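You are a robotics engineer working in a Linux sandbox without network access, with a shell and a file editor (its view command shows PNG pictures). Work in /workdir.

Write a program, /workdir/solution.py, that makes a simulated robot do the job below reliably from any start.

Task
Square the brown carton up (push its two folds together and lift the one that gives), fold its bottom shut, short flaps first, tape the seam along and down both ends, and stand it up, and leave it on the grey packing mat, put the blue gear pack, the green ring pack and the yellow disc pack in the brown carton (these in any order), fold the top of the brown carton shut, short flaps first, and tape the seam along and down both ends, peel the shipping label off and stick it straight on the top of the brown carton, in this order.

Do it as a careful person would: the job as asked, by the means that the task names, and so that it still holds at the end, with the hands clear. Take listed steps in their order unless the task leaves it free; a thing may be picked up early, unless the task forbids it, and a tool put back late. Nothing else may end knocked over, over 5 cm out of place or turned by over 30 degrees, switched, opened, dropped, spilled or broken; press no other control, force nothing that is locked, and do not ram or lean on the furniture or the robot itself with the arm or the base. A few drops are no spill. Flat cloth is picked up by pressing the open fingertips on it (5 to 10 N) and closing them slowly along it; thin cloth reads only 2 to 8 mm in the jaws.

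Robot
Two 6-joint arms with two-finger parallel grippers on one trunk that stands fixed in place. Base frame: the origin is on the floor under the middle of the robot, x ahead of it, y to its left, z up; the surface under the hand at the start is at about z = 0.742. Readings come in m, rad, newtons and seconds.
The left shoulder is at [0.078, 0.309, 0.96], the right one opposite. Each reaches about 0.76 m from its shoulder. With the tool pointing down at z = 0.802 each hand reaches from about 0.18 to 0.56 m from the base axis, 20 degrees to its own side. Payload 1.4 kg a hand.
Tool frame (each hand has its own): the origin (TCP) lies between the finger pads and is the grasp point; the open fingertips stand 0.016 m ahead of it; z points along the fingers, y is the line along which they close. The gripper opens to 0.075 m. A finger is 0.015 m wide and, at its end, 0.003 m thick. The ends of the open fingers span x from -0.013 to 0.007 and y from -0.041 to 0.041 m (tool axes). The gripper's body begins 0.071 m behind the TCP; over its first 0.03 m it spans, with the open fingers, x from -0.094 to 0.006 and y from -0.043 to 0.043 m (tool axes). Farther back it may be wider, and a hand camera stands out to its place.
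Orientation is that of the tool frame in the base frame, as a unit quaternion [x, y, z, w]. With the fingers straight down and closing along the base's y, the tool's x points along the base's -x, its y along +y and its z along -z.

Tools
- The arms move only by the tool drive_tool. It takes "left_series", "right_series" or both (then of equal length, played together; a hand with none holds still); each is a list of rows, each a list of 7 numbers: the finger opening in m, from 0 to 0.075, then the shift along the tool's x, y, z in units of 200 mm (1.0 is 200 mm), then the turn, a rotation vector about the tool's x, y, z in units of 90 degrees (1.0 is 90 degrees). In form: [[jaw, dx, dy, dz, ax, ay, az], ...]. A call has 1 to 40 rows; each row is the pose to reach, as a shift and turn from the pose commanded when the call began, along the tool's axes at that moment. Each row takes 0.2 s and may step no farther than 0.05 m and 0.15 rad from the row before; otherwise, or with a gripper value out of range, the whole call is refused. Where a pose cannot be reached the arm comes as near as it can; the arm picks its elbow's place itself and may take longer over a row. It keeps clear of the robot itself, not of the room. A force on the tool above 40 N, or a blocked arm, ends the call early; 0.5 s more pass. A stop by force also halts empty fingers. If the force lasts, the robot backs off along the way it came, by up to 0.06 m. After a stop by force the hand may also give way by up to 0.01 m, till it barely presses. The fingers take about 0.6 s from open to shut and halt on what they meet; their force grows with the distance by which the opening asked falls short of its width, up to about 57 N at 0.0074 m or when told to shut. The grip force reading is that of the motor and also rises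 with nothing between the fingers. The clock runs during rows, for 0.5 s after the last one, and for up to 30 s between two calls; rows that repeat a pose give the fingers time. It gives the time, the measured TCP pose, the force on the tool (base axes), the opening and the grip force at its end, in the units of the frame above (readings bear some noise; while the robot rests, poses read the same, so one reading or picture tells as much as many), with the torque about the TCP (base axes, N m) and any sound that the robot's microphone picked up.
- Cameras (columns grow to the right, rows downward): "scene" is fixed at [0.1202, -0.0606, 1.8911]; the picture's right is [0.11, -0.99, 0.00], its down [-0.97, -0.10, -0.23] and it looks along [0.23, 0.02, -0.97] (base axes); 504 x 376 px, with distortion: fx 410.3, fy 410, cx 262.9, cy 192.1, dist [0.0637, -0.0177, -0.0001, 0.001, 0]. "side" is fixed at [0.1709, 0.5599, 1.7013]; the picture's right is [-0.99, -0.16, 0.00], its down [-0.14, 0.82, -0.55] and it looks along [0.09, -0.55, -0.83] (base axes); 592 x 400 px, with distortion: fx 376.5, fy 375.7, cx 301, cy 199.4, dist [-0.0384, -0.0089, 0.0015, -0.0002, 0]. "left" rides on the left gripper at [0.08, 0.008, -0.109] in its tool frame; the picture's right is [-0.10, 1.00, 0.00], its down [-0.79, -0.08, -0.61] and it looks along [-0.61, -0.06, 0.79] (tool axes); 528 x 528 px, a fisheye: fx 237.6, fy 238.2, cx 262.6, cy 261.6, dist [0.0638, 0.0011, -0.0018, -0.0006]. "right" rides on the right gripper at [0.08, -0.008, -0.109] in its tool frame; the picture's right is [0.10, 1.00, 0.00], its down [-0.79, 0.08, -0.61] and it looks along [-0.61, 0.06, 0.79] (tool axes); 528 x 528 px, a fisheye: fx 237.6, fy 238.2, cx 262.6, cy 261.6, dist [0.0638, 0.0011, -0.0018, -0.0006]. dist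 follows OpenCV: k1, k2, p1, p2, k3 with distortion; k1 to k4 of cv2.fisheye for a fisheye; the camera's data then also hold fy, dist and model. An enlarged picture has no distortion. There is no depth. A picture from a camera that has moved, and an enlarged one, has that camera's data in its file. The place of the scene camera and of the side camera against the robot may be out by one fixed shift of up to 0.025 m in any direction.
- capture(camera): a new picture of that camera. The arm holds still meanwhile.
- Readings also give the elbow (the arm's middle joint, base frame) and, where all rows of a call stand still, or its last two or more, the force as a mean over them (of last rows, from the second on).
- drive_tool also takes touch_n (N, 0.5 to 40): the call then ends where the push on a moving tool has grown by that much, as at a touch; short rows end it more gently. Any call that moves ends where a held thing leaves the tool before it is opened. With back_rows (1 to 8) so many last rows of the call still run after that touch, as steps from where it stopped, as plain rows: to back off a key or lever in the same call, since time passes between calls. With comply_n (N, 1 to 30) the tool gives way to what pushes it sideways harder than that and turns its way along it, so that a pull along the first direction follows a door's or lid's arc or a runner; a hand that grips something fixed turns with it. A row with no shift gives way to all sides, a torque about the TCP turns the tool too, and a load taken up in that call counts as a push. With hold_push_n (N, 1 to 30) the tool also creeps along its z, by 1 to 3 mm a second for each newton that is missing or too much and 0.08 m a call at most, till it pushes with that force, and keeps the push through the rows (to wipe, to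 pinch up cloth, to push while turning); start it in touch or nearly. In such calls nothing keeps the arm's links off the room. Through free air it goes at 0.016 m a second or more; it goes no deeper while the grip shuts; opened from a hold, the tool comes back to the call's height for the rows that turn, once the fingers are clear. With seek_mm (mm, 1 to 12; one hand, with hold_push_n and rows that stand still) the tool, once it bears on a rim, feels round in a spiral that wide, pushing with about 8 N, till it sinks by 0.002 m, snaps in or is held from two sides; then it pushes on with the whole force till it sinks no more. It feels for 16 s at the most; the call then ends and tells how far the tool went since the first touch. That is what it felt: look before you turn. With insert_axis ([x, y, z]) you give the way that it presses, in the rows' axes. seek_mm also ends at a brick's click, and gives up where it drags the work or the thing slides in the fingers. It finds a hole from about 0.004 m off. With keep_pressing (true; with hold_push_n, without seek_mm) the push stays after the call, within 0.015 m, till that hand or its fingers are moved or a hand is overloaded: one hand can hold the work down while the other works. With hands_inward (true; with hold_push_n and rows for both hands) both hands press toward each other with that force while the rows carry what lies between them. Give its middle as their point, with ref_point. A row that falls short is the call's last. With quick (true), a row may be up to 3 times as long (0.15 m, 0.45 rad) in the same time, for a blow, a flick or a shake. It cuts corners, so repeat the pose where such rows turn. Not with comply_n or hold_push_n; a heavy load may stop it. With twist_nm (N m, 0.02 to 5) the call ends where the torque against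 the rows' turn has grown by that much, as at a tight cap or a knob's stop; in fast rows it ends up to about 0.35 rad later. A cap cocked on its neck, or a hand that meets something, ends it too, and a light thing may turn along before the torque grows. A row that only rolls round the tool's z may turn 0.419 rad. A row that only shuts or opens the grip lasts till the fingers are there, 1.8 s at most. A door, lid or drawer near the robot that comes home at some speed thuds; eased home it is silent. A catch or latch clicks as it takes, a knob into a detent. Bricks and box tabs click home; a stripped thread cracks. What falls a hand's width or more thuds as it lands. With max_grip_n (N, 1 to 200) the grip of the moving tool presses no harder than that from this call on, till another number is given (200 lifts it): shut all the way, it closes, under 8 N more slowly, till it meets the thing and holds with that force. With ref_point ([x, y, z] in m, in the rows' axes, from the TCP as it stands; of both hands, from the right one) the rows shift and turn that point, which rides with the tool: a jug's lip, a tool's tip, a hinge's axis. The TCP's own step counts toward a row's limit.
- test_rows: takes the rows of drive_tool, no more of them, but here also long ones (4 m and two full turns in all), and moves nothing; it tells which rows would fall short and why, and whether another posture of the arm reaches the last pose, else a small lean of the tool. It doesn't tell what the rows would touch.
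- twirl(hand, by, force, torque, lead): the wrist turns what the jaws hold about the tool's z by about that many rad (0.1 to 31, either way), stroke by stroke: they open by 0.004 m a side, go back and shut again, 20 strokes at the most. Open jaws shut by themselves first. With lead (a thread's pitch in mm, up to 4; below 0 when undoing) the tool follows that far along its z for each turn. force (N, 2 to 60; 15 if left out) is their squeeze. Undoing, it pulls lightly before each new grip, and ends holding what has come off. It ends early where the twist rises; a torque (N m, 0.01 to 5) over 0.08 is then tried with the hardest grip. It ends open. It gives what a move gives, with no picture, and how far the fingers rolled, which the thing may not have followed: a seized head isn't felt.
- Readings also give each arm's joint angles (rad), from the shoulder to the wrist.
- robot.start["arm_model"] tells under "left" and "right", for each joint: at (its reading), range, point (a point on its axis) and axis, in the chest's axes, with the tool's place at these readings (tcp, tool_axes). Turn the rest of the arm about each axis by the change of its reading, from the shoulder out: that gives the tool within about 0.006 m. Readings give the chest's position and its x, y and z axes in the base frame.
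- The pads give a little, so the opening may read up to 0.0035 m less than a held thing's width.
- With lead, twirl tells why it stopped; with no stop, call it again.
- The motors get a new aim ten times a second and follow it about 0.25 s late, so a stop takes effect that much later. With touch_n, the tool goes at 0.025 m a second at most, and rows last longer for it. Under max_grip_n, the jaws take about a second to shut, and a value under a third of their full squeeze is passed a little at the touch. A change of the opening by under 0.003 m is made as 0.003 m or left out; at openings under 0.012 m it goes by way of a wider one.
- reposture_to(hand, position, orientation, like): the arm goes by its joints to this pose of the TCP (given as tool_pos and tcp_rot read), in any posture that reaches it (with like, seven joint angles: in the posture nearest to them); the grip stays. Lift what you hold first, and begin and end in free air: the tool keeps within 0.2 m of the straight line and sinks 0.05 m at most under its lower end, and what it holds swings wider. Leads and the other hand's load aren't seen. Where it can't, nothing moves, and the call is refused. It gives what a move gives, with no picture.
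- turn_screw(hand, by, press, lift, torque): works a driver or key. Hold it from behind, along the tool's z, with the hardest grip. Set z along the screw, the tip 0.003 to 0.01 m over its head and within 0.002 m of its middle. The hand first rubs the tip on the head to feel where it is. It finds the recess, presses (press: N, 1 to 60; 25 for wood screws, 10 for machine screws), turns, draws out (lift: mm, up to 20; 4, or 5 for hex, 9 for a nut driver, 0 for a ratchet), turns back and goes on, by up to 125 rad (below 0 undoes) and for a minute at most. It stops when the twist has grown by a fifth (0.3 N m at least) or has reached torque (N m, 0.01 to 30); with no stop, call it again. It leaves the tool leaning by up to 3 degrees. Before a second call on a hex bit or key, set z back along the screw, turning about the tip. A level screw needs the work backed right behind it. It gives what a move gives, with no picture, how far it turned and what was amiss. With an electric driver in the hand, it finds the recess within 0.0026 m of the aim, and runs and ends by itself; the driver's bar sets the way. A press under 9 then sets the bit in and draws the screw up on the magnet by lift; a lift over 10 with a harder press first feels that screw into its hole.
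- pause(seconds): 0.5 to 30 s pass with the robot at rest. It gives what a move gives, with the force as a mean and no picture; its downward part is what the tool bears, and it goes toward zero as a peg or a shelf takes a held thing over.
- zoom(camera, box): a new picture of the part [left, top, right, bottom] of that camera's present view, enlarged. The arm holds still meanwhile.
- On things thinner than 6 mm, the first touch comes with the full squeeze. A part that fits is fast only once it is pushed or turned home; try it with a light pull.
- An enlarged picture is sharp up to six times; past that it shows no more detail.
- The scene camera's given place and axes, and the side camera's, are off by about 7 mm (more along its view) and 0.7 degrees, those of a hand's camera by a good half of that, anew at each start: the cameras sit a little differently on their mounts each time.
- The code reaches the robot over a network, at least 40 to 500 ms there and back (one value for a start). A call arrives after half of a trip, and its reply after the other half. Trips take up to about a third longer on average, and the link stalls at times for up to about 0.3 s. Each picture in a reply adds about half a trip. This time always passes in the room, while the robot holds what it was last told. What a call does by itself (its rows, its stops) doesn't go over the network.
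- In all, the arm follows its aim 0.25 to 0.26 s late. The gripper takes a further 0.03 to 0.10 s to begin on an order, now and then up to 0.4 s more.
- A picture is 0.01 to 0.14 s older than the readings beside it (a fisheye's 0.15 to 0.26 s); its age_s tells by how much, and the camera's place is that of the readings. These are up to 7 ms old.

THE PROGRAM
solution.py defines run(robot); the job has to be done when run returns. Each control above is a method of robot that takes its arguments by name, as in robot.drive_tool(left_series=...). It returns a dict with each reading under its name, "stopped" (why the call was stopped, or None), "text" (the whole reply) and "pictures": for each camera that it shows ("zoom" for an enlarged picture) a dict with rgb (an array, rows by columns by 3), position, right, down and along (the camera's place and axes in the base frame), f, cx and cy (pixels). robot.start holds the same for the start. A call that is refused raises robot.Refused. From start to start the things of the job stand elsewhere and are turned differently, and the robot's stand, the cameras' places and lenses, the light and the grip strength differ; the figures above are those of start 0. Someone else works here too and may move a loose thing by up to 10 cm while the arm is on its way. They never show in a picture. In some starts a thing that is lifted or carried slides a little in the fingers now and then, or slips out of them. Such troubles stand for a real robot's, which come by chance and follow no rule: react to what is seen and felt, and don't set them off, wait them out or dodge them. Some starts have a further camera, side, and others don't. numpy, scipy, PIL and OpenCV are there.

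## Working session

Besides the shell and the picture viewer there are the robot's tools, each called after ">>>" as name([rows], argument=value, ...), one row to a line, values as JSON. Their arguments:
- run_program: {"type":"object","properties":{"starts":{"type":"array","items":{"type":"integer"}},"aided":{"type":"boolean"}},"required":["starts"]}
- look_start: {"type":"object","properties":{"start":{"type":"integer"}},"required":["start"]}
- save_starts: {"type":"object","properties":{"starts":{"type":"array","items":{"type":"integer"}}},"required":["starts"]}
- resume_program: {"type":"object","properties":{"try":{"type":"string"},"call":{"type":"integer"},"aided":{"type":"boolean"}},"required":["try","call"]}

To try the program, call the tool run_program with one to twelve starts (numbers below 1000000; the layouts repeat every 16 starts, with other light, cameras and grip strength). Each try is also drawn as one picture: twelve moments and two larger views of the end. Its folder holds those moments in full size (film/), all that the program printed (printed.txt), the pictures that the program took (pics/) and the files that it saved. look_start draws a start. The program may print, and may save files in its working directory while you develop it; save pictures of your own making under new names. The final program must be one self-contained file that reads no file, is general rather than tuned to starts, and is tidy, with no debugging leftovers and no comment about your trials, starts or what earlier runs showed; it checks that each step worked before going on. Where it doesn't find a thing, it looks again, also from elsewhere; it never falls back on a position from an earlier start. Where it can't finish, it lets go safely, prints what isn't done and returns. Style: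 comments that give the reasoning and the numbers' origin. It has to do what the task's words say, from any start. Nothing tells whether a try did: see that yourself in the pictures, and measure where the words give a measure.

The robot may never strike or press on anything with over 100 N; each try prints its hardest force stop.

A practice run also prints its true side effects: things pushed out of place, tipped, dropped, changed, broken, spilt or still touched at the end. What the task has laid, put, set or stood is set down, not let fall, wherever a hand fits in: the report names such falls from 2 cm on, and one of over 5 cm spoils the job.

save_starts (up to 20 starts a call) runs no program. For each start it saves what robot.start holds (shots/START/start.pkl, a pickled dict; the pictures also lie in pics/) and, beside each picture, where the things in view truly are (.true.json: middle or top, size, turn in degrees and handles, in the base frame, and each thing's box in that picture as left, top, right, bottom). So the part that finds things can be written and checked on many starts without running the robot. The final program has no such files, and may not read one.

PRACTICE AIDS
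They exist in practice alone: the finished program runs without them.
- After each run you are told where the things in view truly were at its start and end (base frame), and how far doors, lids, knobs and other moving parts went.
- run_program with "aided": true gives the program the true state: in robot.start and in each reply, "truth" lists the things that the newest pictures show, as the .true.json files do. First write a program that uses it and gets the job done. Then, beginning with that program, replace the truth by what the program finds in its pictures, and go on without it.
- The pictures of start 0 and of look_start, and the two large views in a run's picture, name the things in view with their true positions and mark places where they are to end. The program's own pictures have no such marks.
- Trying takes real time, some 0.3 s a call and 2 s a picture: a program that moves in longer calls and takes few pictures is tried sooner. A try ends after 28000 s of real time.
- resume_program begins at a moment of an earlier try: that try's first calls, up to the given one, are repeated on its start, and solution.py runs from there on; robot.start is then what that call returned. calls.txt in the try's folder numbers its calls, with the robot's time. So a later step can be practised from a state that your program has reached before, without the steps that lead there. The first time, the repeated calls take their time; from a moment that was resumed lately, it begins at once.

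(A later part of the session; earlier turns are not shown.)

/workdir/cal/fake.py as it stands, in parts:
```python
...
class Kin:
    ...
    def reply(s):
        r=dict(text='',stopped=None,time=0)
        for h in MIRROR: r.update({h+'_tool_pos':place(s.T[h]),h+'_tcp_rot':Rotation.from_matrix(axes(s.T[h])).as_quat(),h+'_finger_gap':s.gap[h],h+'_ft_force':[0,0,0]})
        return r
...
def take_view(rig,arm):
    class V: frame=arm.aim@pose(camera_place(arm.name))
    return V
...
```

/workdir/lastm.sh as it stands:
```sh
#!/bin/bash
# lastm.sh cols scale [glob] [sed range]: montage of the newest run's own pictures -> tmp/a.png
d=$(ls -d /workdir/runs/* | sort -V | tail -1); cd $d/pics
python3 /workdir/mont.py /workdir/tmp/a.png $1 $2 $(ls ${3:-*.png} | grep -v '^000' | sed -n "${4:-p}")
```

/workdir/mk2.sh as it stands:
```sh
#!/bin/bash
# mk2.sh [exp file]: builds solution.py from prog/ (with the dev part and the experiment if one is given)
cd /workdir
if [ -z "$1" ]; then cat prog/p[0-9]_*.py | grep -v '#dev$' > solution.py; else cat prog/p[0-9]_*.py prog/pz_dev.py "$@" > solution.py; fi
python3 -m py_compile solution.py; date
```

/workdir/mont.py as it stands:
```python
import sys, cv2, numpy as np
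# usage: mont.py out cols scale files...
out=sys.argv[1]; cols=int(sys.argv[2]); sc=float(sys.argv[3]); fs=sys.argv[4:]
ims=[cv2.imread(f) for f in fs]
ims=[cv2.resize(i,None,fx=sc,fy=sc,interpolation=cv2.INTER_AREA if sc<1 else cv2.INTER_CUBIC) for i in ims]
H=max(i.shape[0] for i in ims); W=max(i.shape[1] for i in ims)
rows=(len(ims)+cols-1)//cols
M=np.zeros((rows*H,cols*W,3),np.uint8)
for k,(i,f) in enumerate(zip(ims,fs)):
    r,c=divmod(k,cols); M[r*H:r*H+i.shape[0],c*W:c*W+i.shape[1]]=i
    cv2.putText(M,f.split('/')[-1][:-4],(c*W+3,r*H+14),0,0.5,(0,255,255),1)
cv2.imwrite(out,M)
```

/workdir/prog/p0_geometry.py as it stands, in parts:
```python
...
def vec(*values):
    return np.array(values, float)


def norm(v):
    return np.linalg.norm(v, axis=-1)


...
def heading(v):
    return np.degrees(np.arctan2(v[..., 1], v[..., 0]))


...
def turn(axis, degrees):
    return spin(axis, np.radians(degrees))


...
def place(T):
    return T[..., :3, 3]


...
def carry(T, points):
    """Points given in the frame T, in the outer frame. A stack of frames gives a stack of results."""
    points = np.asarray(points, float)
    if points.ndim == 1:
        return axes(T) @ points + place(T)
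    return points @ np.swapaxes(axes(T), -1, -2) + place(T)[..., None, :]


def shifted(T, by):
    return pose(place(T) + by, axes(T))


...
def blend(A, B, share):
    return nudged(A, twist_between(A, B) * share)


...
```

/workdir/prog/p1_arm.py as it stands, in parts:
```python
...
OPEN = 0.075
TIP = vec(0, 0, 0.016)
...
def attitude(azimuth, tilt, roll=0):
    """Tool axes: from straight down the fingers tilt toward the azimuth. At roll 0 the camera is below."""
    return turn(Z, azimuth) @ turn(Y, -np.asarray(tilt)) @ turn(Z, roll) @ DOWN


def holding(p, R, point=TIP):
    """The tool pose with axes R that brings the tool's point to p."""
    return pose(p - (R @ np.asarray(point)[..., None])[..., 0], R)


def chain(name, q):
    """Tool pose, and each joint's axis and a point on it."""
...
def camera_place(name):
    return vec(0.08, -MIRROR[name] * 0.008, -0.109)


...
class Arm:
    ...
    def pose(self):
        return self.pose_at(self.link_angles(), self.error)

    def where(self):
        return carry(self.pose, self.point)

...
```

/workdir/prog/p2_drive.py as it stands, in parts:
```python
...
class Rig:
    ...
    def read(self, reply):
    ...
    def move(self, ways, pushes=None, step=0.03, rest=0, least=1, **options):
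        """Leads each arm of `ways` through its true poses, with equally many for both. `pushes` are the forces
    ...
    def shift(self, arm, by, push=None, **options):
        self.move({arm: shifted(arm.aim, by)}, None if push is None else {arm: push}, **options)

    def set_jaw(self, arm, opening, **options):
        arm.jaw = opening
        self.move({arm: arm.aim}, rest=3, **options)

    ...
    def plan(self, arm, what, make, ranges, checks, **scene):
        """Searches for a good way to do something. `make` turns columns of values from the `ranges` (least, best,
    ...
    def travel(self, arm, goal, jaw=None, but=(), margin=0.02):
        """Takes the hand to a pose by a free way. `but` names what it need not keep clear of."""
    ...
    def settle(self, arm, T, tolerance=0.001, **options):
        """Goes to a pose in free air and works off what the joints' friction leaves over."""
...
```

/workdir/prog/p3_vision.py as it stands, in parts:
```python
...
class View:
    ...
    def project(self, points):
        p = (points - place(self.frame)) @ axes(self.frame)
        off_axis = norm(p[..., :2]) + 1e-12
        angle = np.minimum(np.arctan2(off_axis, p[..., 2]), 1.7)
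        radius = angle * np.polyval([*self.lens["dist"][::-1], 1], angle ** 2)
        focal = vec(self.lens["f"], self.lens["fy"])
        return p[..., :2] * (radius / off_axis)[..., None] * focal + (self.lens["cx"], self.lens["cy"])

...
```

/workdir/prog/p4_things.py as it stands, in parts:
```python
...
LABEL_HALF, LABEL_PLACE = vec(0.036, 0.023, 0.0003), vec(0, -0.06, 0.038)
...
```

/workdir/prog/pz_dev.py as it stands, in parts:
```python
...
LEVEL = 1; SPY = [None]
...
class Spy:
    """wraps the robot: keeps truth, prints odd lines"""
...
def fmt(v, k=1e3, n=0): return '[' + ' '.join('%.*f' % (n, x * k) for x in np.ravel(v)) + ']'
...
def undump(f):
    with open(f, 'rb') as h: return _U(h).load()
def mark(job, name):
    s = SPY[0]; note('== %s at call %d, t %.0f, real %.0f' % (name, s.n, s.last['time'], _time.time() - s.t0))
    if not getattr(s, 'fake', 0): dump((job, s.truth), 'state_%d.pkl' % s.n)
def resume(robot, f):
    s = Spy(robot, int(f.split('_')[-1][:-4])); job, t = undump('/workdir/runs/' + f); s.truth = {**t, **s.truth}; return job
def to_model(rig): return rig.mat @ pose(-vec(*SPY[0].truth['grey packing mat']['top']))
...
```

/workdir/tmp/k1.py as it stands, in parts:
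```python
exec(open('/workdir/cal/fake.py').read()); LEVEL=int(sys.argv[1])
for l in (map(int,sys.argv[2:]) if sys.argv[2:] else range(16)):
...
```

>>> resume_program(try="067_start22", call=27, aided=true)

```text
start 22: the program ran to its end; ended at 53 s after 10 calls; force stops 0; side effects: none; picture: runs/068_start22/film.png
truly, at the start (base frame, m): grey packing mat top [0.385, -0.25, 0.742], turned -90.0 degrees; blue gear pack middle [0.365, 0.194, 0.754], turned -23.0 degrees; brown carton inside top [0.38, -0.178, 0.82], turned -172.0 degrees; green ring pack middle [0.233, 0.035, 0.755], turned -68.0 degrees; yellow disc pack middle [0.452, 0.069, 0.754], turned 3.0 degrees; shipping label middle [0.55, 0.064, 0.815], turned -101.0 degrees; brown carton left wall middle [0.42, -0.217, 0.75], turned to 2.0 degrees (shut 90.0, open 0.0); brown carton left bottom flap middle [0.409, -0.133, 0.75], turned to 0.0 degrees (shut 90.0, open 0.0); brown carton left top flap middle [0.432, -0.302, 0.75], turned to 0.0 degrees (shut 90.0, open 0.0); brown carton front bottom flap middle [0.374, -0.134, 0.744], turned to 0.0 degrees (shut 90.0, open 0.0); brown carton front top flap middle [0.397, -0.31, 0.744], turned to 0.0 degrees (shut 90.0, open 0.0); brown carton back wall middle [0.237, -0.242, 0.753], turned to 178.0 degrees (shut 90.0, open 0.0); brown carton back bottom flap middle [0.225, -0.154, 0.753], turned to 0.0 degrees (shut 90.0, open 0.0); brown carton back top flap middle [0.249, -0.33, 0.753], turned to 0.0 degrees (shut 90.0, open 0.0); brown carton right bottom flap middle [0.191, -0.163, 0.746], turned to -0.0 degrees (shut 90.0, open 0.0); leaflet middle [0.707, -0.406, 0.873], turned -94.0 degrees
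truly, at the end (base frame, m): brown carton middle [0.386, -0.222, 0.744], turned -172.0 degrees; grey packing mat top [0.385, -0.25, 0.742], turned -90.0 degrees; blue gear pack middle [0.365, 0.194, 0.754], turned -23.0 degrees; brown carton inside top [0.38, -0.178, 0.82], turned -172.0 degrees; green ring pack middle [0.233, 0.035, 0.755], turned -68.0 degrees; yellow disc pack middle [0.452, 0.069, 0.754], turned 3.0 degrees; shipping label middle [0.55, 0.064, 0.815], turned -101.0 degrees; label feeder middle [0.609, 0.052, 0.777], turned -101.0 degrees; red tape gun middle [0.369, -0.591, 0.769], turned 10.0 degrees; brown carton back top flap middle [0.249, -0.33, 0.753], turned to 0.0 degrees (shut 90.0, open 0.0); brown carton left bottom flap middle [0.409, -0.133, 0.75], turned to 0.0 degrees (shut 90.0, open 0.0); brown carton front top flap middle [0.397, -0.31, 0.744], turned to 0.0 degrees (shut 90.0, open 0.0); brown carton back wall middle [0.237, -0.242, 0.753], turned to 178.0 degrees (shut 90.0, open 0.0); brown carton left top flap middle [0.432, -0.302, 0.75], turned to 0.0 degrees (shut 90.0, open 0.0); brown carton front bottom flap middle [0.374, -0.134, 0.744], turned to 0.0 degrees (shut 90.0, open 0.0); brown carton left wall middle [0.42, -0.217, 0.75], turned to 2.0 degrees (shut 90.0, open 0.0)
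truly, parts that move: brown carton left wall turns from 90 (shut) to 0 (open) degrees: 2 at the start, 2 to 2 on the way, 2 at the end; brown carton left bottom flap turns from 90 (shut) to 0 (open) degrees: 0 at the start, 0 to 0 on the way, 0 at the end; brown carton left top flap turns from 90 (shut) to 0 (open) degrees: 0 at the start, 0 to 0 on the way, 0 at the end; brown carton front bottom flap turns from 90 (shut) to 0 (open) degrees: 0 at the start, 0 to 0 on the way, 0 at the end; brown carton front top flap turns from 90 (shut) to 0 (open) degrees: 0 at the start, 0 to 0 on the way, 0 at the end; brown carton back wall turns from 90 (shut) to 0 (open) degrees: 178 at the start, 178 to 178 on the way, 178 at the end; brown carton back bottom flap turns from 90 (shut) to 0 (open) degrees: 0 at the start, 0 to 0 on the way, 0 at the end; brown carton back top flap turns from 90 (shut) to 0 (open) degrees: 0 at the start, 0 to 0 on the way, 0 at the end
[('shipping label', {'name': 'shipping label', 'centre': [0.55, 0.064, 0.815], 'size': [0.072, 0.046, 0.0], 'yaw': -101.0, 'tilt': 0, 'foot_top_z': [0.815, 0.816]}), ('label feeder', {'name': 'label feeder', 'centre': [0.609, 0.052, 0.777], 'size': [0.12, 0.118, 0.075], 'yaw': -101.0, 'tilt': 0, 'foot_top_z': [0.74, 0.815]})]
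[557 68 813] -101.1945637859199
```

```bash
cd /workdir; ls runs/068_start22/pics; ./lastm.sh 3 1 '*zoom*.png'; ls pics | head -30
```

```text
034_left.json
034_left.png
038_left.json
038_left.png
039_zoom.json
039_zoom.png
041_left.json
041_left.png
042_zoom.json
042_zoom.png
045_left.json
045_left.png
046_zoom.json
046_zoom.png
```

View /workdir/tmp/a.png

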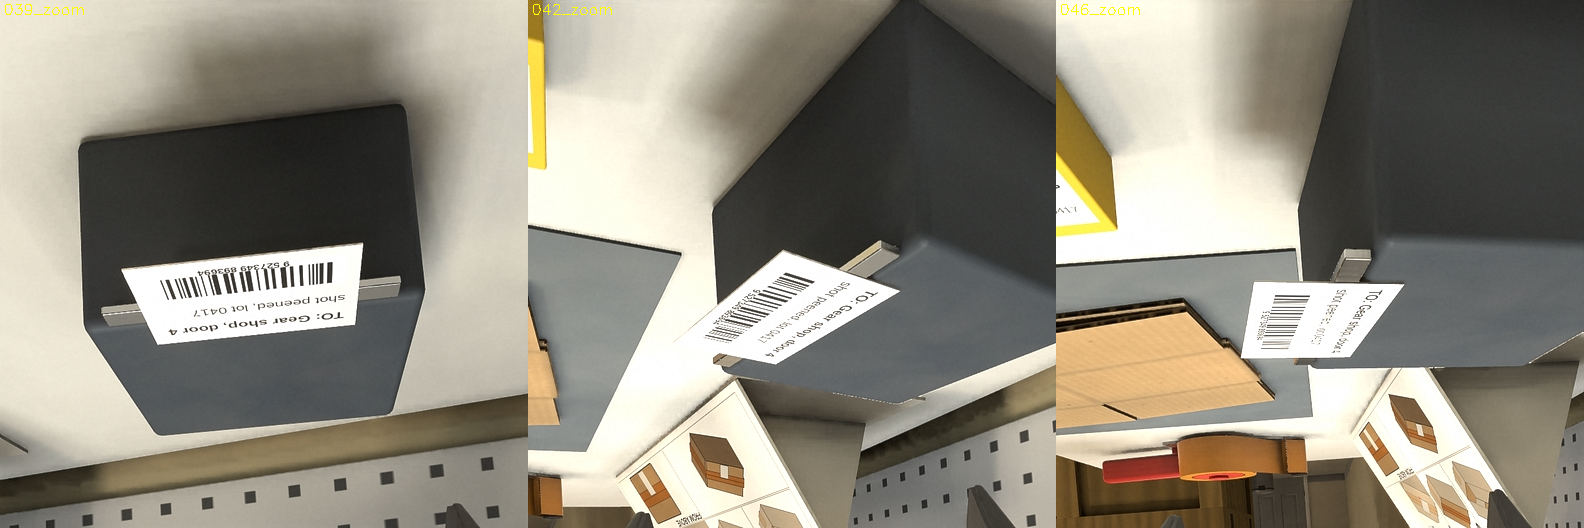

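```bash
cd /workdir; cat > exp/f5.py <<'EOF'

def zoom(rig,arm,p,size):
    v=take_view(rig,arm); px=v.project(p); d=norm(p-place(v.frame)); h=max(v.lens['f']*size/d/2,30); px=np.clip(px,h,527-h)
    rig.robot.zoom(camera=arm.name,box=[int(px[0]-h),int(px[1]-h),int(px[0]+h),int(px[1]+h)]); return v
def run(robot):
    global LEVEL; LEVEL=3
    rig=resume(robot,'067_start22/state_27.pkl'); carton,gun,feeder=rig.things[:3]; L,R=rig.arms
    p=vec(.707,-.406,.873)
    rig.travel(R,pose((.50,-.40,.93),attitude(0,45,180)),OPEN); zoom(rig,R,p,.32)
    F=shifted(feeder.pose@pose(LABEL_PLACE),vec(-.005,-.003,.002)); yaw=heading(F[:3,1])
    def make(az,tilt,side):
        A=attitude(yaw+az,tilt,90*np.sign(side)); G=holding(carry(F,(0,-.012,0)),A)
        return [np.stack([shifted(G,-A[:,:,2]*.04),G,shifted(G,Z*.03-F[:3,1]*.01),shifted(G,Z*.08-F[:3,1]*.03)],1)]
    way,=rig.plan(L,'pinch',make,[(-1,0,1),(45,60,70),(-1,1)],{0:{},1:{'but':[feeder]},3:{}},gap=.02)
    rig.travel(R,pose((.50,-.16,.88),attitude(75,55,0)),OPEN)
    Z0=lambda: (zoom(rig,R,carry(L.pose,TIP),.14),print(SPY[0].truth['shipping label'],L.gap,fmt(L.force,1)))
    rig.travel(L,way[0],.02); rig.settle(L,way[1],step=.01); Z0(); rig.set_jaw(L,0); Z0()
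    rig.move({L:blend(way[1],way[2],.3)},step=.005); Z0()
    rig.move({L:way[2]},step=.005); Z0()
    rig.move({L:way[3]},step=.01); Z0(); zoom(rig,L,carry(L.pose,TIP),.12)
    mark(rig,'peeled')
EOF
./mk2.sh exp/f5.py
```

```text
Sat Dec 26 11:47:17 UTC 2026
```

>>> resume_program(try="067_start22", call=27, aided=true)

```text
start 22: the program crashed; ended at 42 s after 0 calls; force stops 0; side effects: none; picture: runs/069_start22/film.png
truly, at the start (base frame, m): grey packing mat top [0.385, -0.25, 0.742], turned -90.0 degrees; blue gear pack middle [0.365, 0.194, 0.754], turned -23.0 degrees; brown carton inside top [0.38, -0.178, 0.82], turned -172.0 degrees; green ring pack middle [0.233, 0.035, 0.755], turned -68.0 degrees; yellow disc pack middle [0.452, 0.069, 0.754], turned 3.0 degrees; shipping label middle [0.55, 0.064, 0.815], turned -101.0 degrees; brown carton left wall middle [0.42, -0.217, 0.75], turned to 2.0 degrees (shut 90.0, open 0.0); brown carton left bottom flap middle [0.409, -0.133, 0.75], turned to 0.0 degrees (shut 90.0, open 0.0); brown carton left top flap middle [0.432, -0.302, 0.75], turned to 0.0 degrees (shut 90.0, open 0.0); brown carton front bottom flap middle [0.374, -0.134, 0.744], turned to 0.0 degrees (shut 90.0, open 0.0); brown carton front top flap middle [0.397, -0.31, 0.744], turned to 0.0 degrees (shut 90.0, open 0.0); brown carton back wall middle [0.237, -0.242, 0.753], turned to 178.0 degrees (shut 90.0, open 0.0); brown carton back bottom flap middle [0.225, -0.154, 0.753], turned to 0.0 degrees (shut 90.0, open 0.0); brown carton back top flap middle [0.249, -0.33, 0.753], turned to 0.0 degrees (shut 90.0, open 0.0); brown carton right bottom flap middle [0.191, -0.163, 0.746], turned to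 -0.0 degrees (shut 90.0, open 0.0); leaflet middle [0.707, -0.406, 0.873], turned -94.0 degrees
truly, at the end (base frame, m): grey packing mat top [0.385, -0.25, 0.742], turned -90.0 degrees; blue gear pack middle [0.365, 0.194, 0.754], turned -23.0 degrees; brown carton inside top [0.38, -0.178, 0.82], turned -172.0 degrees; green ring pack middle [0.233, 0.035, 0.755], turned -68.0 degrees; yellow disc pack middle [0.452, 0.069, 0.754], turned 3.0 degrees; shipping label middle [0.55, 0.064, 0.815], turned -101.0 degrees; label feeder middle [0.609, 0.052, 0.777], turned -101.0 degrees; red tape gun middle [0.369, -0.591, 0.769], turned 10.0 degrees; brown carton back top flap middle [0.249, -0.33, 0.753], turned to 0.0 degrees (shut 90.0, open 0.0); brown carton left bottom flap middle [0.409, -0.133, 0.75], turned to 0.0 degrees (shut 90.0, open 0.0); brown carton front bottom flap middle [0.374, -0.134, 0.744], turned to 0.0 degrees (shut 90.0, open 0.0); brown carton front top flap middle [0.397, -0.31, 0.744], turned to 0.0 degrees (shut 90.0, open 0.0); brown carton back wall middle [0.237, -0.242, 0.753], turned to 178.0 degrees (shut 90.0, open 0.0); brown carton left top flap middle [0.432, -0.302, 0.75], turned to 0.0 degrees (shut 90.0, open 0.0); brown carton back bottom flap middle [0.225, -0.154, 0.753], turned to 0.0 degrees (shut 90.0, open 0.0); brown carton left wall middle [0.42, -0.217, 0.75], turned to 2.0 degrees (shut 90.0, open 0.0)
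truly, parts that move: brown carton left wall turns from 90 (shut) to 0 (open) degrees: 2 at the start, 2 to 2 on the way, 2 at the end; brown carton left bottom flap turns from 90 (shut) to 0 (open) degrees: 0 at the start, 0 to 0 on the way, 0 at the end; brown carton left top flap turns from 90 (shut) to 0 (open) degrees: 0 at the start, 0 to 0 on the way, 0 at the end; brown carton front bottom flap turns from 90 (shut) to 0 (open) degrees: 0 at the start, 0 to 0 on the way, 0 at the end; brown carton front top flap turns from 90 (shut) to 0 (open) degrees: 0 at the start, 0 to 0 on the way, 0 at the end; brown carton back wall turns from 90 (shut) to 0 (open) degrees: 178 at the start, 178 to 178 on the way, 178 at the end; brown carton back bottom flap turns from 90 (shut) to 0 (open) degrees: 0 at the start, 0 to 0 on the way, 0 at the end; brown carton back top flap turns from 90 (shut) to 0 (open) degrees: 0 at the start, 0 to 0 on the way, 0 at the end
Traceback (most recent call last):
  File "solution.py", line 1499, in run
    rig.travel(R,pose((.50,-.40,.93),attitude(0,45,180)),OPEN); zoom(rig,R,p,.32)
    ~~~~~~~~~~^^^^^^^^^^^^^^^^^^^^^^^^^^^^^^^^^^^^^^^^^^^^^^^^
  File "solution.py", line 599, in travel
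    raise Mishap(f"the {arm.name} hand can't reach a pose")
<run_path>.Mishap: the right hand can't reach a pose
```

```bash
cd /workdir; cat > dry.py <<'EOF'
"""dry.py exp/fX.py: runs an experiment that begins with resume() on the kinematic fake"""
exec(open('/workdir/cal/fake.py').read())
class V0:
    lens={'f':237}; fit=1
    def project(s,p): return vec(260,260)
    def sees(s,p): return True
def take_view(rig,arm):
    v=V0(); v.frame=arm.aim@pose(camera_place(arm.name)); return v
Kin.zoom=Kin.capture=Kin.pause=lambda s,**k:s.reply()
def resume(robot,f):
    s=Spy(robot); s.fake=1; job,t=undump('/workdir/runs/'+f); s.truth=t; rig=getattr(job,'rig',job)
    for a in rig.arms:
        robot.T[a.name]=a.aim; a.command_for=lambda q,push,before,a=a: chain(a.name,q)[0]; a.link_angles=lambda a=a:a.q; a.error=a.error*0; a.command=a.aim
    rig.read(robot.reply()); return job
exec(open(sys.argv[1]).read())
run(Kin({}))
EOF
sed -i 's/pose((.50,-.40,.93),attitude(0,45,180))/pose((.52,-.40,.98),attitude(0,40,0))/' exp/f5.py; python3 dry.py exp/f5.py 2>&1 | cut -c1-200
```

```text
   plan l pinch 1.00 [0 60 -1]
{'name': 'shipping label', 'centre': [0.55, 0.064, 0.815], 'size': [0.072, 0.046, 0.0], 'yaw': -101.0, 'tilt': 0, 'foot_top_z': [0.815, 0.816]} 0.02 [0 0 0]
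{'name': 'shipping label', 'centre': [0.55, 0.064, 0.815], 'size': [0.072, 0.046, 0.0], 'yaw': -101.0, 'tilt': 0, 'foot_top_z': [0.815, 0.816]} 0.003 [0 0 0]
{'name': 'shipping label', 'centre': [0.55, 0.064, 0.815], 'size': [0.072, 0.046, 0.0], 'yaw': -101.0, 'tilt': 0, 'foot_top_z': [0.815, 0.816]} 0.003 [0 0 0]
{'name': 'shipping label', 'centre': [0.55, 0.064, 0.815], 'size': [0.072, 0.046, 0.0], 'yaw': -101.0, 'tilt': 0, 'foot_top_z': [0.815, 0.816]} 0.003 [0 0 0]
{'name': 'shipping label', 'centre': [0.55, 0.064, 0.815], 'size': [0.072, 0.046, 0.0], 'yaw': -101.0, 'tilt': 0, 'foot_top_z': [0.815, 0.816]} 0.003 [0 0 0]
== peeled at call 15, t 0, real 0
```

```bash
cd /workdir; ./mk2.sh exp/f5.py
```

```text
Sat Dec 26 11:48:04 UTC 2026
```

>>> resume_program(try="067_start22", call=27, aided=true)

```text
start 22: the program ran to its end; ended at 70 s after 25 calls; force stops 0; side effects: pk label is still touched; picture: runs/070_start22/film.png
truly, at the start (base frame, m): grey packing mat top [0.385, -0.25, 0.742], turned -90.0 degrees; blue gear pack middle [0.365, 0.194, 0.754], turned -23.0 degrees; brown carton inside top [0.38, -0.178, 0.82], turned -172.0 degrees; green ring pack middle [0.233, 0.035, 0.755], turned -68.0 degrees; yellow disc pack middle [0.452, 0.069, 0.754], turned 3.0 degrees; shipping label middle [0.55, 0.064, 0.815], turned -101.0 degrees; brown carton left wall middle [0.42, -0.217, 0.75], turned to 2.0 degrees (shut 90.0, open 0.0); brown carton left bottom flap middle [0.409, -0.133, 0.75], turned to 0.0 degrees (shut 90.0, open 0.0); brown carton left top flap middle [0.432, -0.302, 0.75], turned to 0.0 degrees (shut 90.0, open 0.0); brown carton front bottom flap middle [0.374, -0.134, 0.744], turned to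 0.0 degrees (shut 90.0, open 0.0); brown carton front top flap middle [0.397, -0.31, 0.744], turned to 0.0 degrees (shut 90.0, open 0.0); brown carton back wall middle [0.237, -0.242, 0.753], turned to 178.0 degrees (shut 90.0, open 0.0); brown carton back bottom flap middle [0.225, -0.154, 0.753], turned to 0.0 degrees (shut 90.0, open 0.0); brown carton back top flap middle [0.249, -0.33, 0.753], turned to 0.0 degrees (shut 90.0, open 0.0); brown carton right bottom flap middle [0.191, -0.163, 0.746], turned to -0.0 degrees (shut 90.0, open 0.0); leaflet middle [0.707, -0.406, 0.873], turned -94.0 degrees
truly, at the end (base frame, m): grey packing mat top [0.385, -0.25, 0.742], turned -90.0 degrees; blue gear pack middle [0.365, 0.194, 0.754], turned -23.0 degrees; brown carton inside top [0.38, -0.178, 0.82], turned -172.0 degrees; green ring pack middle [0.233, 0.035, 0.755], turned -68.0 degrees; yellow disc pack middle [0.452, 0.069, 0.754], turned 3.0 degrees; shipping label middle [0.521, 0.07, 0.889], turned -101.0 degrees; brown carton left bottom flap middle [0.409, -0.133, 0.75], turned to 0.0 degrees (shut 90.0, open 0.0); brown carton left wall middle [0.42, -0.217, 0.75], turned to 2.0 degrees (shut 90.0, open 0.0); label feeder middle [0.609, 0.052, 0.777], turned -101.0 degrees; brown carton front bottom flap middle [0.374, -0.134, 0.744], turned to 0.0 degrees (shut 90.0, open 0.0); brown carton left top flap middle [0.432, -0.302, 0.75], turned to 0.0 degrees (shut 90.0, open 0.0); brown carton front top flap middle [0.397, -0.31, 0.744], turned to 0.0 degrees (shut 90.0, open 0.0); brown carton back bottom flap middle [0.225, -0.154, 0.753], turned to 0.0 degrees (shut 90.0, open 0.0); brown carton back wall middle [0.237, -0.242, 0.753], turned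 to 178.0 degrees (shut 90.0, open 0.0); leaflet middle [0.707, -0.406, 0.873], turned -94.0 degrees; brown carton back top flap middle [0.249, -0.33, 0.753], turned to 0.0 degrees (shut 90.0, open 0.0)
truly, parts that move: brown carton left wall turns from 90 (shut) to 0 (open) degrees: 2 at the start, 2 to 2 on the way, 2 at the end; brown carton left bottom flap turns from 90 (shut) to 0 (open) degrees: 0 at the start, 0 to 0 on the way, 0 at the end; brown carton left top flap turns from 90 (shut) to 0 (open) degrees: 0 at the start, 0 to 0 on the way, 0 at the end; brown carton front bottom flap turns from 90 (shut) to 0 (open) degrees: 0 at the start, 0 to 0 on the way, 0 at the end; brown carton front top flap turns from 90 (shut) to 0 (open) degrees: 0 at the start, 0 to 0 on the way, 0 at the end; brown carton back wall turns from 90 (shut) to 0 (open) degrees: 178 at the start, 178 to 178 on the way, 178 at the end; brown carton back bottom flap turns from 90 (shut) to 0 (open) degrees: 0 at the start, 0 to 0 on the way, 0 at the end; brown carton back top flap turns from 90 (shut) to 0 (open) degrees: 0 at the start, 0 to 0 on the way, 0 at the end
   plan l pinch 1.00 [0 60 -1]
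{'name': 'shipping label', 'centre': [0.55, 0.064, 0.815], 'size': [0.072, 0.046, 0.0], 'yaw': -101.0, 'tilt': 0, 'foot_top_z': [0.815, 0.816]} 0.02 [-1 0 -3]
{'name': 'shipping label', 'centre': [0.552, 0.063, 0.82], 'size': [0.072, 0.046, 0.0], 'yaw': -102.0, 'tilt': 7, 'foot_top_z': [0.815, 0.826]} 0.0003 [0 -0 -1]
{'name': 'shipping label', 'centre': [0.547, 0.067, 0.82], 'size': [0.072, 0.046, 0.0], 'yaw': -101.0, 'tilt': 4, 'foot_top_z': [0.815, 0.825]} 0.0003 [3 -1 -3]
{'name': 'shipping label', 'centre': [0.541, 0.067, 0.838], 'size': [0.072, 0.046, 0.0], 'yaw': -101.0, 'tilt': 15, 'foot_top_z': [0.829, 0.846]} 0.0003 [4 -2 -3]
{'name': 'shipping label', 'centre': [0.521, 0.07, 0.889], 'size': [0.072, 0.046, 0.0], 'yaw': -101.0, 'tilt': 15, 'foot_top_z': [0.881, 0.898]} 0.0003 [4 -1 -1]
== peeled at call 52, t 69, real 53
```

```bash
cd /workdir; ./lastm.sh 4 .75 '*zoom*.png'
```

```text
(no output)
```

View /workdir/tmp/a.png

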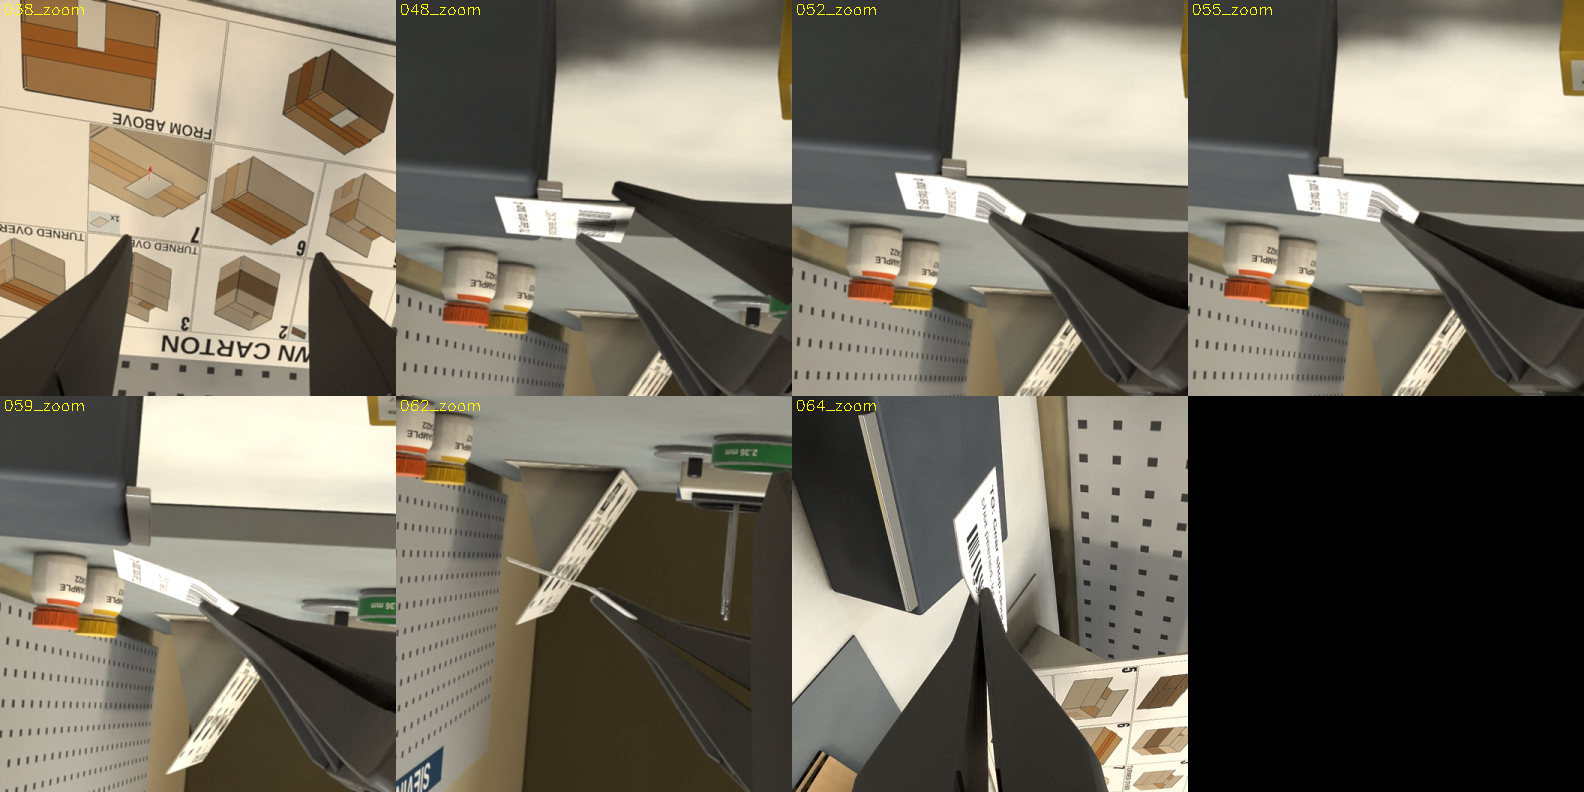

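```bash
cd /workdir; cat > exp/f6.py <<'EOF'

def zoom(rig,arm,p,size):
    v=take_view(rig,arm); px=v.project(p); d=norm(p-place(v.frame)); h=max(v.lens['f']*size/d/2,30); px=np.clip(px,h,527-h)
    rig.robot.zoom(camera=arm.name,box=[int(px[0]-h),int(px[1]-h),int(px[0]+h),int(px[1]+h)]); return v
def run(robot):
    global LEVEL; LEVEL=3
    rig=resume(robot,'070_start22/state_52.pkl'); carton,gun,feeder=rig.things[:3]; L,R=rig.arms
    p=vec(.40,-.225,.7525); A=attitude(-82,55,-90); d=turn(Z,-82)@X
    def Z0(w):
        zoom(rig,R,p,.14); t=SPY[0].truth['shipping label']; print(w,t['centre'],t['yaw'],t['tilt'],t['foot_top_z'],L.gap,fmt(L.force,1),fmt(L.where()))
    rig.travel(R,holding(p+vec(-.01,-.06,.03),attitude(60,50,0)),OPEN)
    G=holding(p-d*.007+Z*.003,A)
    rig.travel(L,shifted(G,Z*.04)); rig.settle(L,shifted(G,Z*.012),step=.01); Z0('near')
    rig.move({L:shifted(G,Z*.004)},step=.003,rest=1); Z0('4mm')
    rig.move({L:G},{L:-Z*2},step=.003,rest=2); Z0('down'); mark(rig,'down')
    rig.move({L:shifted(G,Z*.002)},{L:0*Z},rest=1); rig.set_jaw(L,.012); Z0('open')
    for k in range(3):
        rig.shift(L,-d*.008+Z*.002,step=.003,rest=1); Z0('back')
    rig.shift(L,-d*.03+Z*.03,step=.01,rest=1); Z0('away')
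EOF
python3 dry.py exp/f6.py 2>&1 | tail -2 | cut -c1-200; ./mk2.sh exp/f6.py
```

```text
back [0.521, 0.07, 0.889] -101.0 15 [0.881, 0.898] 0.012 [0 0 0] [396 -194 764]
away [0.521, 0.07, 0.889] -101.0 15 [0.881, 0.898] 0.012 [0 0 0] [392 -165 794]
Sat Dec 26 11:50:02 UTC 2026
```

>>> resume_program(try="070_start22", call=25, aided=true)

```text
start 22: the program crashed; ended at 39 s after 1 calls; force stops 0; side effects: none; picture: runs/071_start22/film.png
truly, at the start (base frame, m): grey packing mat top [0.385, -0.25, 0.742], turned -90.0 degrees; blue gear pack middle [0.365, 0.194, 0.754], turned -23.0 degrees; brown carton inside top [0.38, -0.178, 0.82], turned -172.0 degrees; green ring pack middle [0.233, 0.035, 0.755], turned -68.0 degrees; yellow disc pack middle [0.452, 0.069, 0.754], turned 3.0 degrees; shipping label middle [0.55, 0.064, 0.815], turned -101.0 degrees; brown carton left wall middle [0.42, -0.217, 0.75], turned to 2.0 degrees (shut 90.0, open 0.0); brown carton left bottom flap middle [0.409, -0.133, 0.75], turned to 0.0 degrees (shut 90.0, open 0.0); brown carton left top flap middle [0.432, -0.302, 0.75], turned to 0.0 degrees (shut 90.0, open 0.0); brown carton front bottom flap middle [0.374, -0.134, 0.744], turned to 0.0 degrees (shut 90.0, open 0.0); brown carton front top flap middle [0.397, -0.31, 0.744], turned to 0.0 degrees (shut 90.0, open 0.0); brown carton back wall middle [0.237, -0.242, 0.753], turned to 178.0 degrees (shut 90.0, open 0.0); brown carton back bottom flap middle [0.225, -0.154, 0.753], turned to 0.0 degrees (shut 90.0, open 0.0); brown carton back top flap middle [0.249, -0.33, 0.753], turned to 0.0 degrees (shut 90.0, open 0.0); brown carton right bottom flap middle [0.191, -0.163,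 0.746], turned to -0.0 degrees (shut 90.0, open 0.0); leaflet middle [0.707, -0.406, 0.873], turned -94.0 degrees
truly, at the end (base frame, m): grey packing mat top [0.385, -0.25, 0.742], turned -90.0 degrees; blue gear pack middle [0.365, 0.194, 0.754], turned -23.0 degrees; brown carton inside top [0.38, -0.178, 0.82], turned -172.0 degrees; green ring pack middle [0.233, 0.035, 0.755], turned -68.0 degrees; yellow disc pack middle [0.452, 0.069, 0.754], turned 3.0 degrees; shipping label middle [0.55, 0.064, 0.815], turned -101.0 degrees; brown carton back top flap middle [0.249, -0.33, 0.753], turned to 0.0 degrees (shut 90.0, open 0.0); brown carton back wall middle [0.237, -0.242, 0.753], turned to 178.0 degrees (shut 90.0, open 0.0); red tape gun middle [0.369, -0.591, 0.769], turned 10.0 degrees; brown carton back bottom flap middle [0.225, -0.154, 0.753], turned to 0.0 degrees (shut 90.0, open 0.0); brown carton front top flap middle [0.397, -0.31, 0.744], turned to 0.0 degrees (shut 90.0, open 0.0); brown carton left top flap middle [0.432, -0.302, 0.75], turned to 0.0 degrees (shut 90.0, open 0.0); brown carton front bottom flap middle [0.374, -0.134, 0.744], turned to 0.0 degrees (shut 90.0, open 0.0); brown carton left wall middle [0.42, -0.217, 0.75], turned to 2.0 degrees (shut 90.0, open 0.0); brown carton left bottom flap middle [0.409, -0.133, 0.75], turned to 0.0 degrees (shut 90.0, open 0.0)
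truly, parts that move: brown carton left wall turns from 90 (shut) to 0 (open) degrees: 2 at the start, 2 to 2 on the way, 2 at the end; brown carton left bottom flap turns from 90 (shut) to 0 (open) degrees: 0 at the start, 0 to 0 on the way, 0 at the end; brown carton left top flap turns from 90 (shut) to 0 (open) degrees: 0 at the start, 0 to 0 on the way, 0 at the end; brown carton front bottom flap turns from 90 (shut) to 0 (open) degrees: 0 at the start, 0 to 0 on the way, 0 at the end; brown carton front top flap turns from 90 (shut) to 0 (open) degrees: 0 at the start, 0 to 0 on the way, 0 at the end; brown carton back wall turns from 90 (shut) to 0 (open) degrees: 178 at the start, 178 to 178 on the way, 178 at the end; brown carton back bottom flap turns from 90 (shut) to 0 (open) degrees: 0 at the start, 0 to 0 on the way, 0 at the end; brown carton back top flap turns from 90 (shut) to 0 (open) degrees: 0 at the start, 0 to 0 on the way, 0 at the end
   >> 53 ['right hand out of reach, approached as far as the arm can: row 3 (row 3: joint 4 at its end (1 is at the shoulder); short by 0.007 m and 0.017 rad)']
Traceback (most recent call last):
  File "solution.py", line 1501, in run
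    rig.travel(R,holding(p+vec(-.01,-.06,.03),attitude(60,50,0)),OPEN)
    ~~~~~~~~~~^^^^^^^^^^^^^^^^^^^^^^^^^^^^^^^^^^^^^^^^^^^^^^^^^^^^^^^^
  File "solution.py", line 606, in travel
    self.move({arm: way}, {arm: np.zeros(3)}, step=0.04, rest=1)
    ~~~~~~~~~^^^^^^^^^^^^^^^^^^^^^^^^^^^^^^^^^^^^^^^^^^^^^^^^^^^
  File "solution.py", line 495, in move
    self.send(commands, rest, options)
    ~~~~~~~~~^^^^^^^^^^^^^^^^^^^^^^^^^
  File "solution.py", line 520, in send
    raise Mishap(f"a move was cut short ({reply['stopped'] or 'out of reach'})")
<run_path>.Mishap: a move was cut short (out of reach)
```

>>> resume_program(try="070_start22", call=52, aided=true)

```text
start 22: the program ran to its end; ended at 94 s after 29 calls; force stops 0; side effects: pk label is still touched; picture: runs/072_start22/film.png
truly, at the start (base frame, m): grey packing mat top [0.385, -0.25, 0.742], turned -90.0 degrees; blue gear pack middle [0.365, 0.194, 0.754], turned -23.0 degrees; brown carton inside top [0.38, -0.178, 0.82], turned -172.0 degrees; green ring pack middle [0.233, 0.035, 0.755], turned -68.0 degrees; yellow disc pack middle [0.452, 0.069, 0.754], turned 3.0 degrees; shipping label middle [0.55, 0.064, 0.815], turned -101.0 degrees; brown carton left wall middle [0.42, -0.217, 0.75], turned to 2.0 degrees (shut 90.0, open 0.0); brown carton left bottom flap middle [0.409, -0.133, 0.75], turned to 0.0 degrees (shut 90.0, open 0.0); brown carton left top flap middle [0.432, -0.302, 0.75], turned to 0.0 degrees (shut 90.0, open 0.0); brown carton front bottom flap middle [0.374, -0.134, 0.744], turned to 0.0 degrees (shut 90.0, open 0.0); brown carton front top flap middle [0.397, -0.31, 0.744], turned to 0.0 degrees (shut 90.0, open 0.0); brown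 carton back wall middle [0.237, -0.242, 0.753], turned to 178.0 degrees (shut 90.0, open 0.0); brown carton back bottom flap middle [0.225, -0.154, 0.753], turned to 0.0 degrees (shut 90.0, open 0.0); brown carton back top flap middle [0.249, -0.33, 0.753], turned to 0.0 degrees (shut 90.0, open 0.0); brown carton right bottom flap middle [0.191, -0.163, 0.746], turned to -0.0 degrees (shut 90.0, open 0.0); leaflet middle [0.707, -0.406, 0.873], turned -94.0 degrees
truly, at the end (base frame, m): grey packing mat top [0.385, -0.25, 0.742], turned -90.0 degrees; blue gear pack middle [0.365, 0.194, 0.754], turned -23.0 degrees; brown carton inside top [0.347, -0.129, 0.836], turned -153.0 degrees; green ring pack middle [0.233, 0.035, 0.755], turned -68.0 degrees; yellow disc pack middle [0.452, 0.069, 0.754], turned 3.0 degrees; shipping label middle [0.391, -0.169, 0.78], turned -153.0 degrees; brown carton left wall middle [0.406, -0.152, 0.772], turned to 2.6 degrees (shut 90.0, open 0.0); brown carton front top flap middle [0.416, -0.247, 0.764], turned to 0.0 degrees (shut 90.0, open 0.0); brown carton left bottom flap middle [0.368, -0.076, 0.77], turned to 0.0 degrees (shut 90.0, open 0.0); brown carton front bottom flap middle [0.336, -0.088, 0.759], turned to 0.0 degrees (shut 90.0, open 0.0); brown carton left top flap middle [0.444, -0.228, 0.775], turned to 0.0 degrees (shut 90.0, open 0.0); brown carton back top flap middle [0.282, -0.315, 0.759], turned to 0.0 degrees (shut 90.0, open 0.0); brown carton right top flap middle [0.249, -0.327, 0.748], turned to 0.0 degrees (shut 90.0, open 0.0); brown carton back wall middle [0.242, -0.235, 0.756], turned to 177.4 degrees (shut 90.0, open 0.0); brown carton back bottom flap middle [0.202, -0.156, 0.754],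 turned to 0.0 degrees (shut 90.0, open 0.0); brown carton right bottom flap middle [0.173, -0.175, 0.743], turned to 0.0 degrees (shut 90.0, open 0.0)
truly, parts that move: brown carton left wall turns from 90 (shut) to 0 (open) degrees: 2 at the start, 2 to 2.6 on the way, 2.6 at the end; brown carton left bottom flap turns from 90 (shut) to 0 (open) degrees: 0 at the start, 0 to 0 on the way, 0 at the end; brown carton left top flap turns from 90 (shut) to 0 (open) degrees: 0 at the start, 0 to 0 on the way, 0 at the end; brown carton front bottom flap turns from 90 (shut) to 0 (open) degrees: 0 at the start, 0 to 0 on the way, 0 at the end; brown carton front top flap turns from 90 (shut) to 0 (open) degrees: 0 at the start, 0 to 0 on the way, 0 at the end; brown carton back wall turns from 90 (shut) to 0 (open) degrees: 178 at the start, 177.4 to 178 on the way, 177.4 at the end; brown carton back bottom flap turns from 90 (shut) to 0 (open) degrees: 0 at the start, 0 to 0 on the way, 0 at the end; brown carton back top flap turns from 90 (shut) to 0 (open) degrees: 0 at the start, 0 to 0 on the way, 0 at the end
near [0.4, -0.229, 0.764] -173.0 21 [0.753, 0.774] 0.0003 [0 -0 2] [399 -219 768]
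4mm [0.401, -0.23, 0.759] -173.0 11 [0.752, 0.767] 0.0003 [-2 4 2] [399 -219 761]
down [0.401, -0.229, 0.758] -173.0 1 [0.753, 0.763] 0.0003 [-2 4 6] [399 -218 758]
== down at call 65, t 84, real 36
open [0.401, -0.228, 0.758] -172.0 2 [0.752, 0.764] 0.0122 [2 -2 -2] [399 -220 762]
back [0.399, -0.222, 0.758] -170.0 2 [0.752, 0.764] 0.0122 [2 -4 -3] [398 -214 762]
back [0.398, -0.214, 0.758] -167.0 2 [0.752, 0.764] 0.0122 [2 -5 -3] [397 -205 762]
back [0.397, -0.205, 0.758] -164.0 2 [0.752, 0.764] 0.0122 [2 -4 -3] [395 -196 762]
away [0.391, -0.169, 0.78] -153.0 4 [0.77, 0.789] 0.0124 [1 -4 -3] [387 -162 785]
```

```bash
cd /workdir; ./lastm.sh 4 .75 '*zoom*.png'
```

```text
(no output)
```

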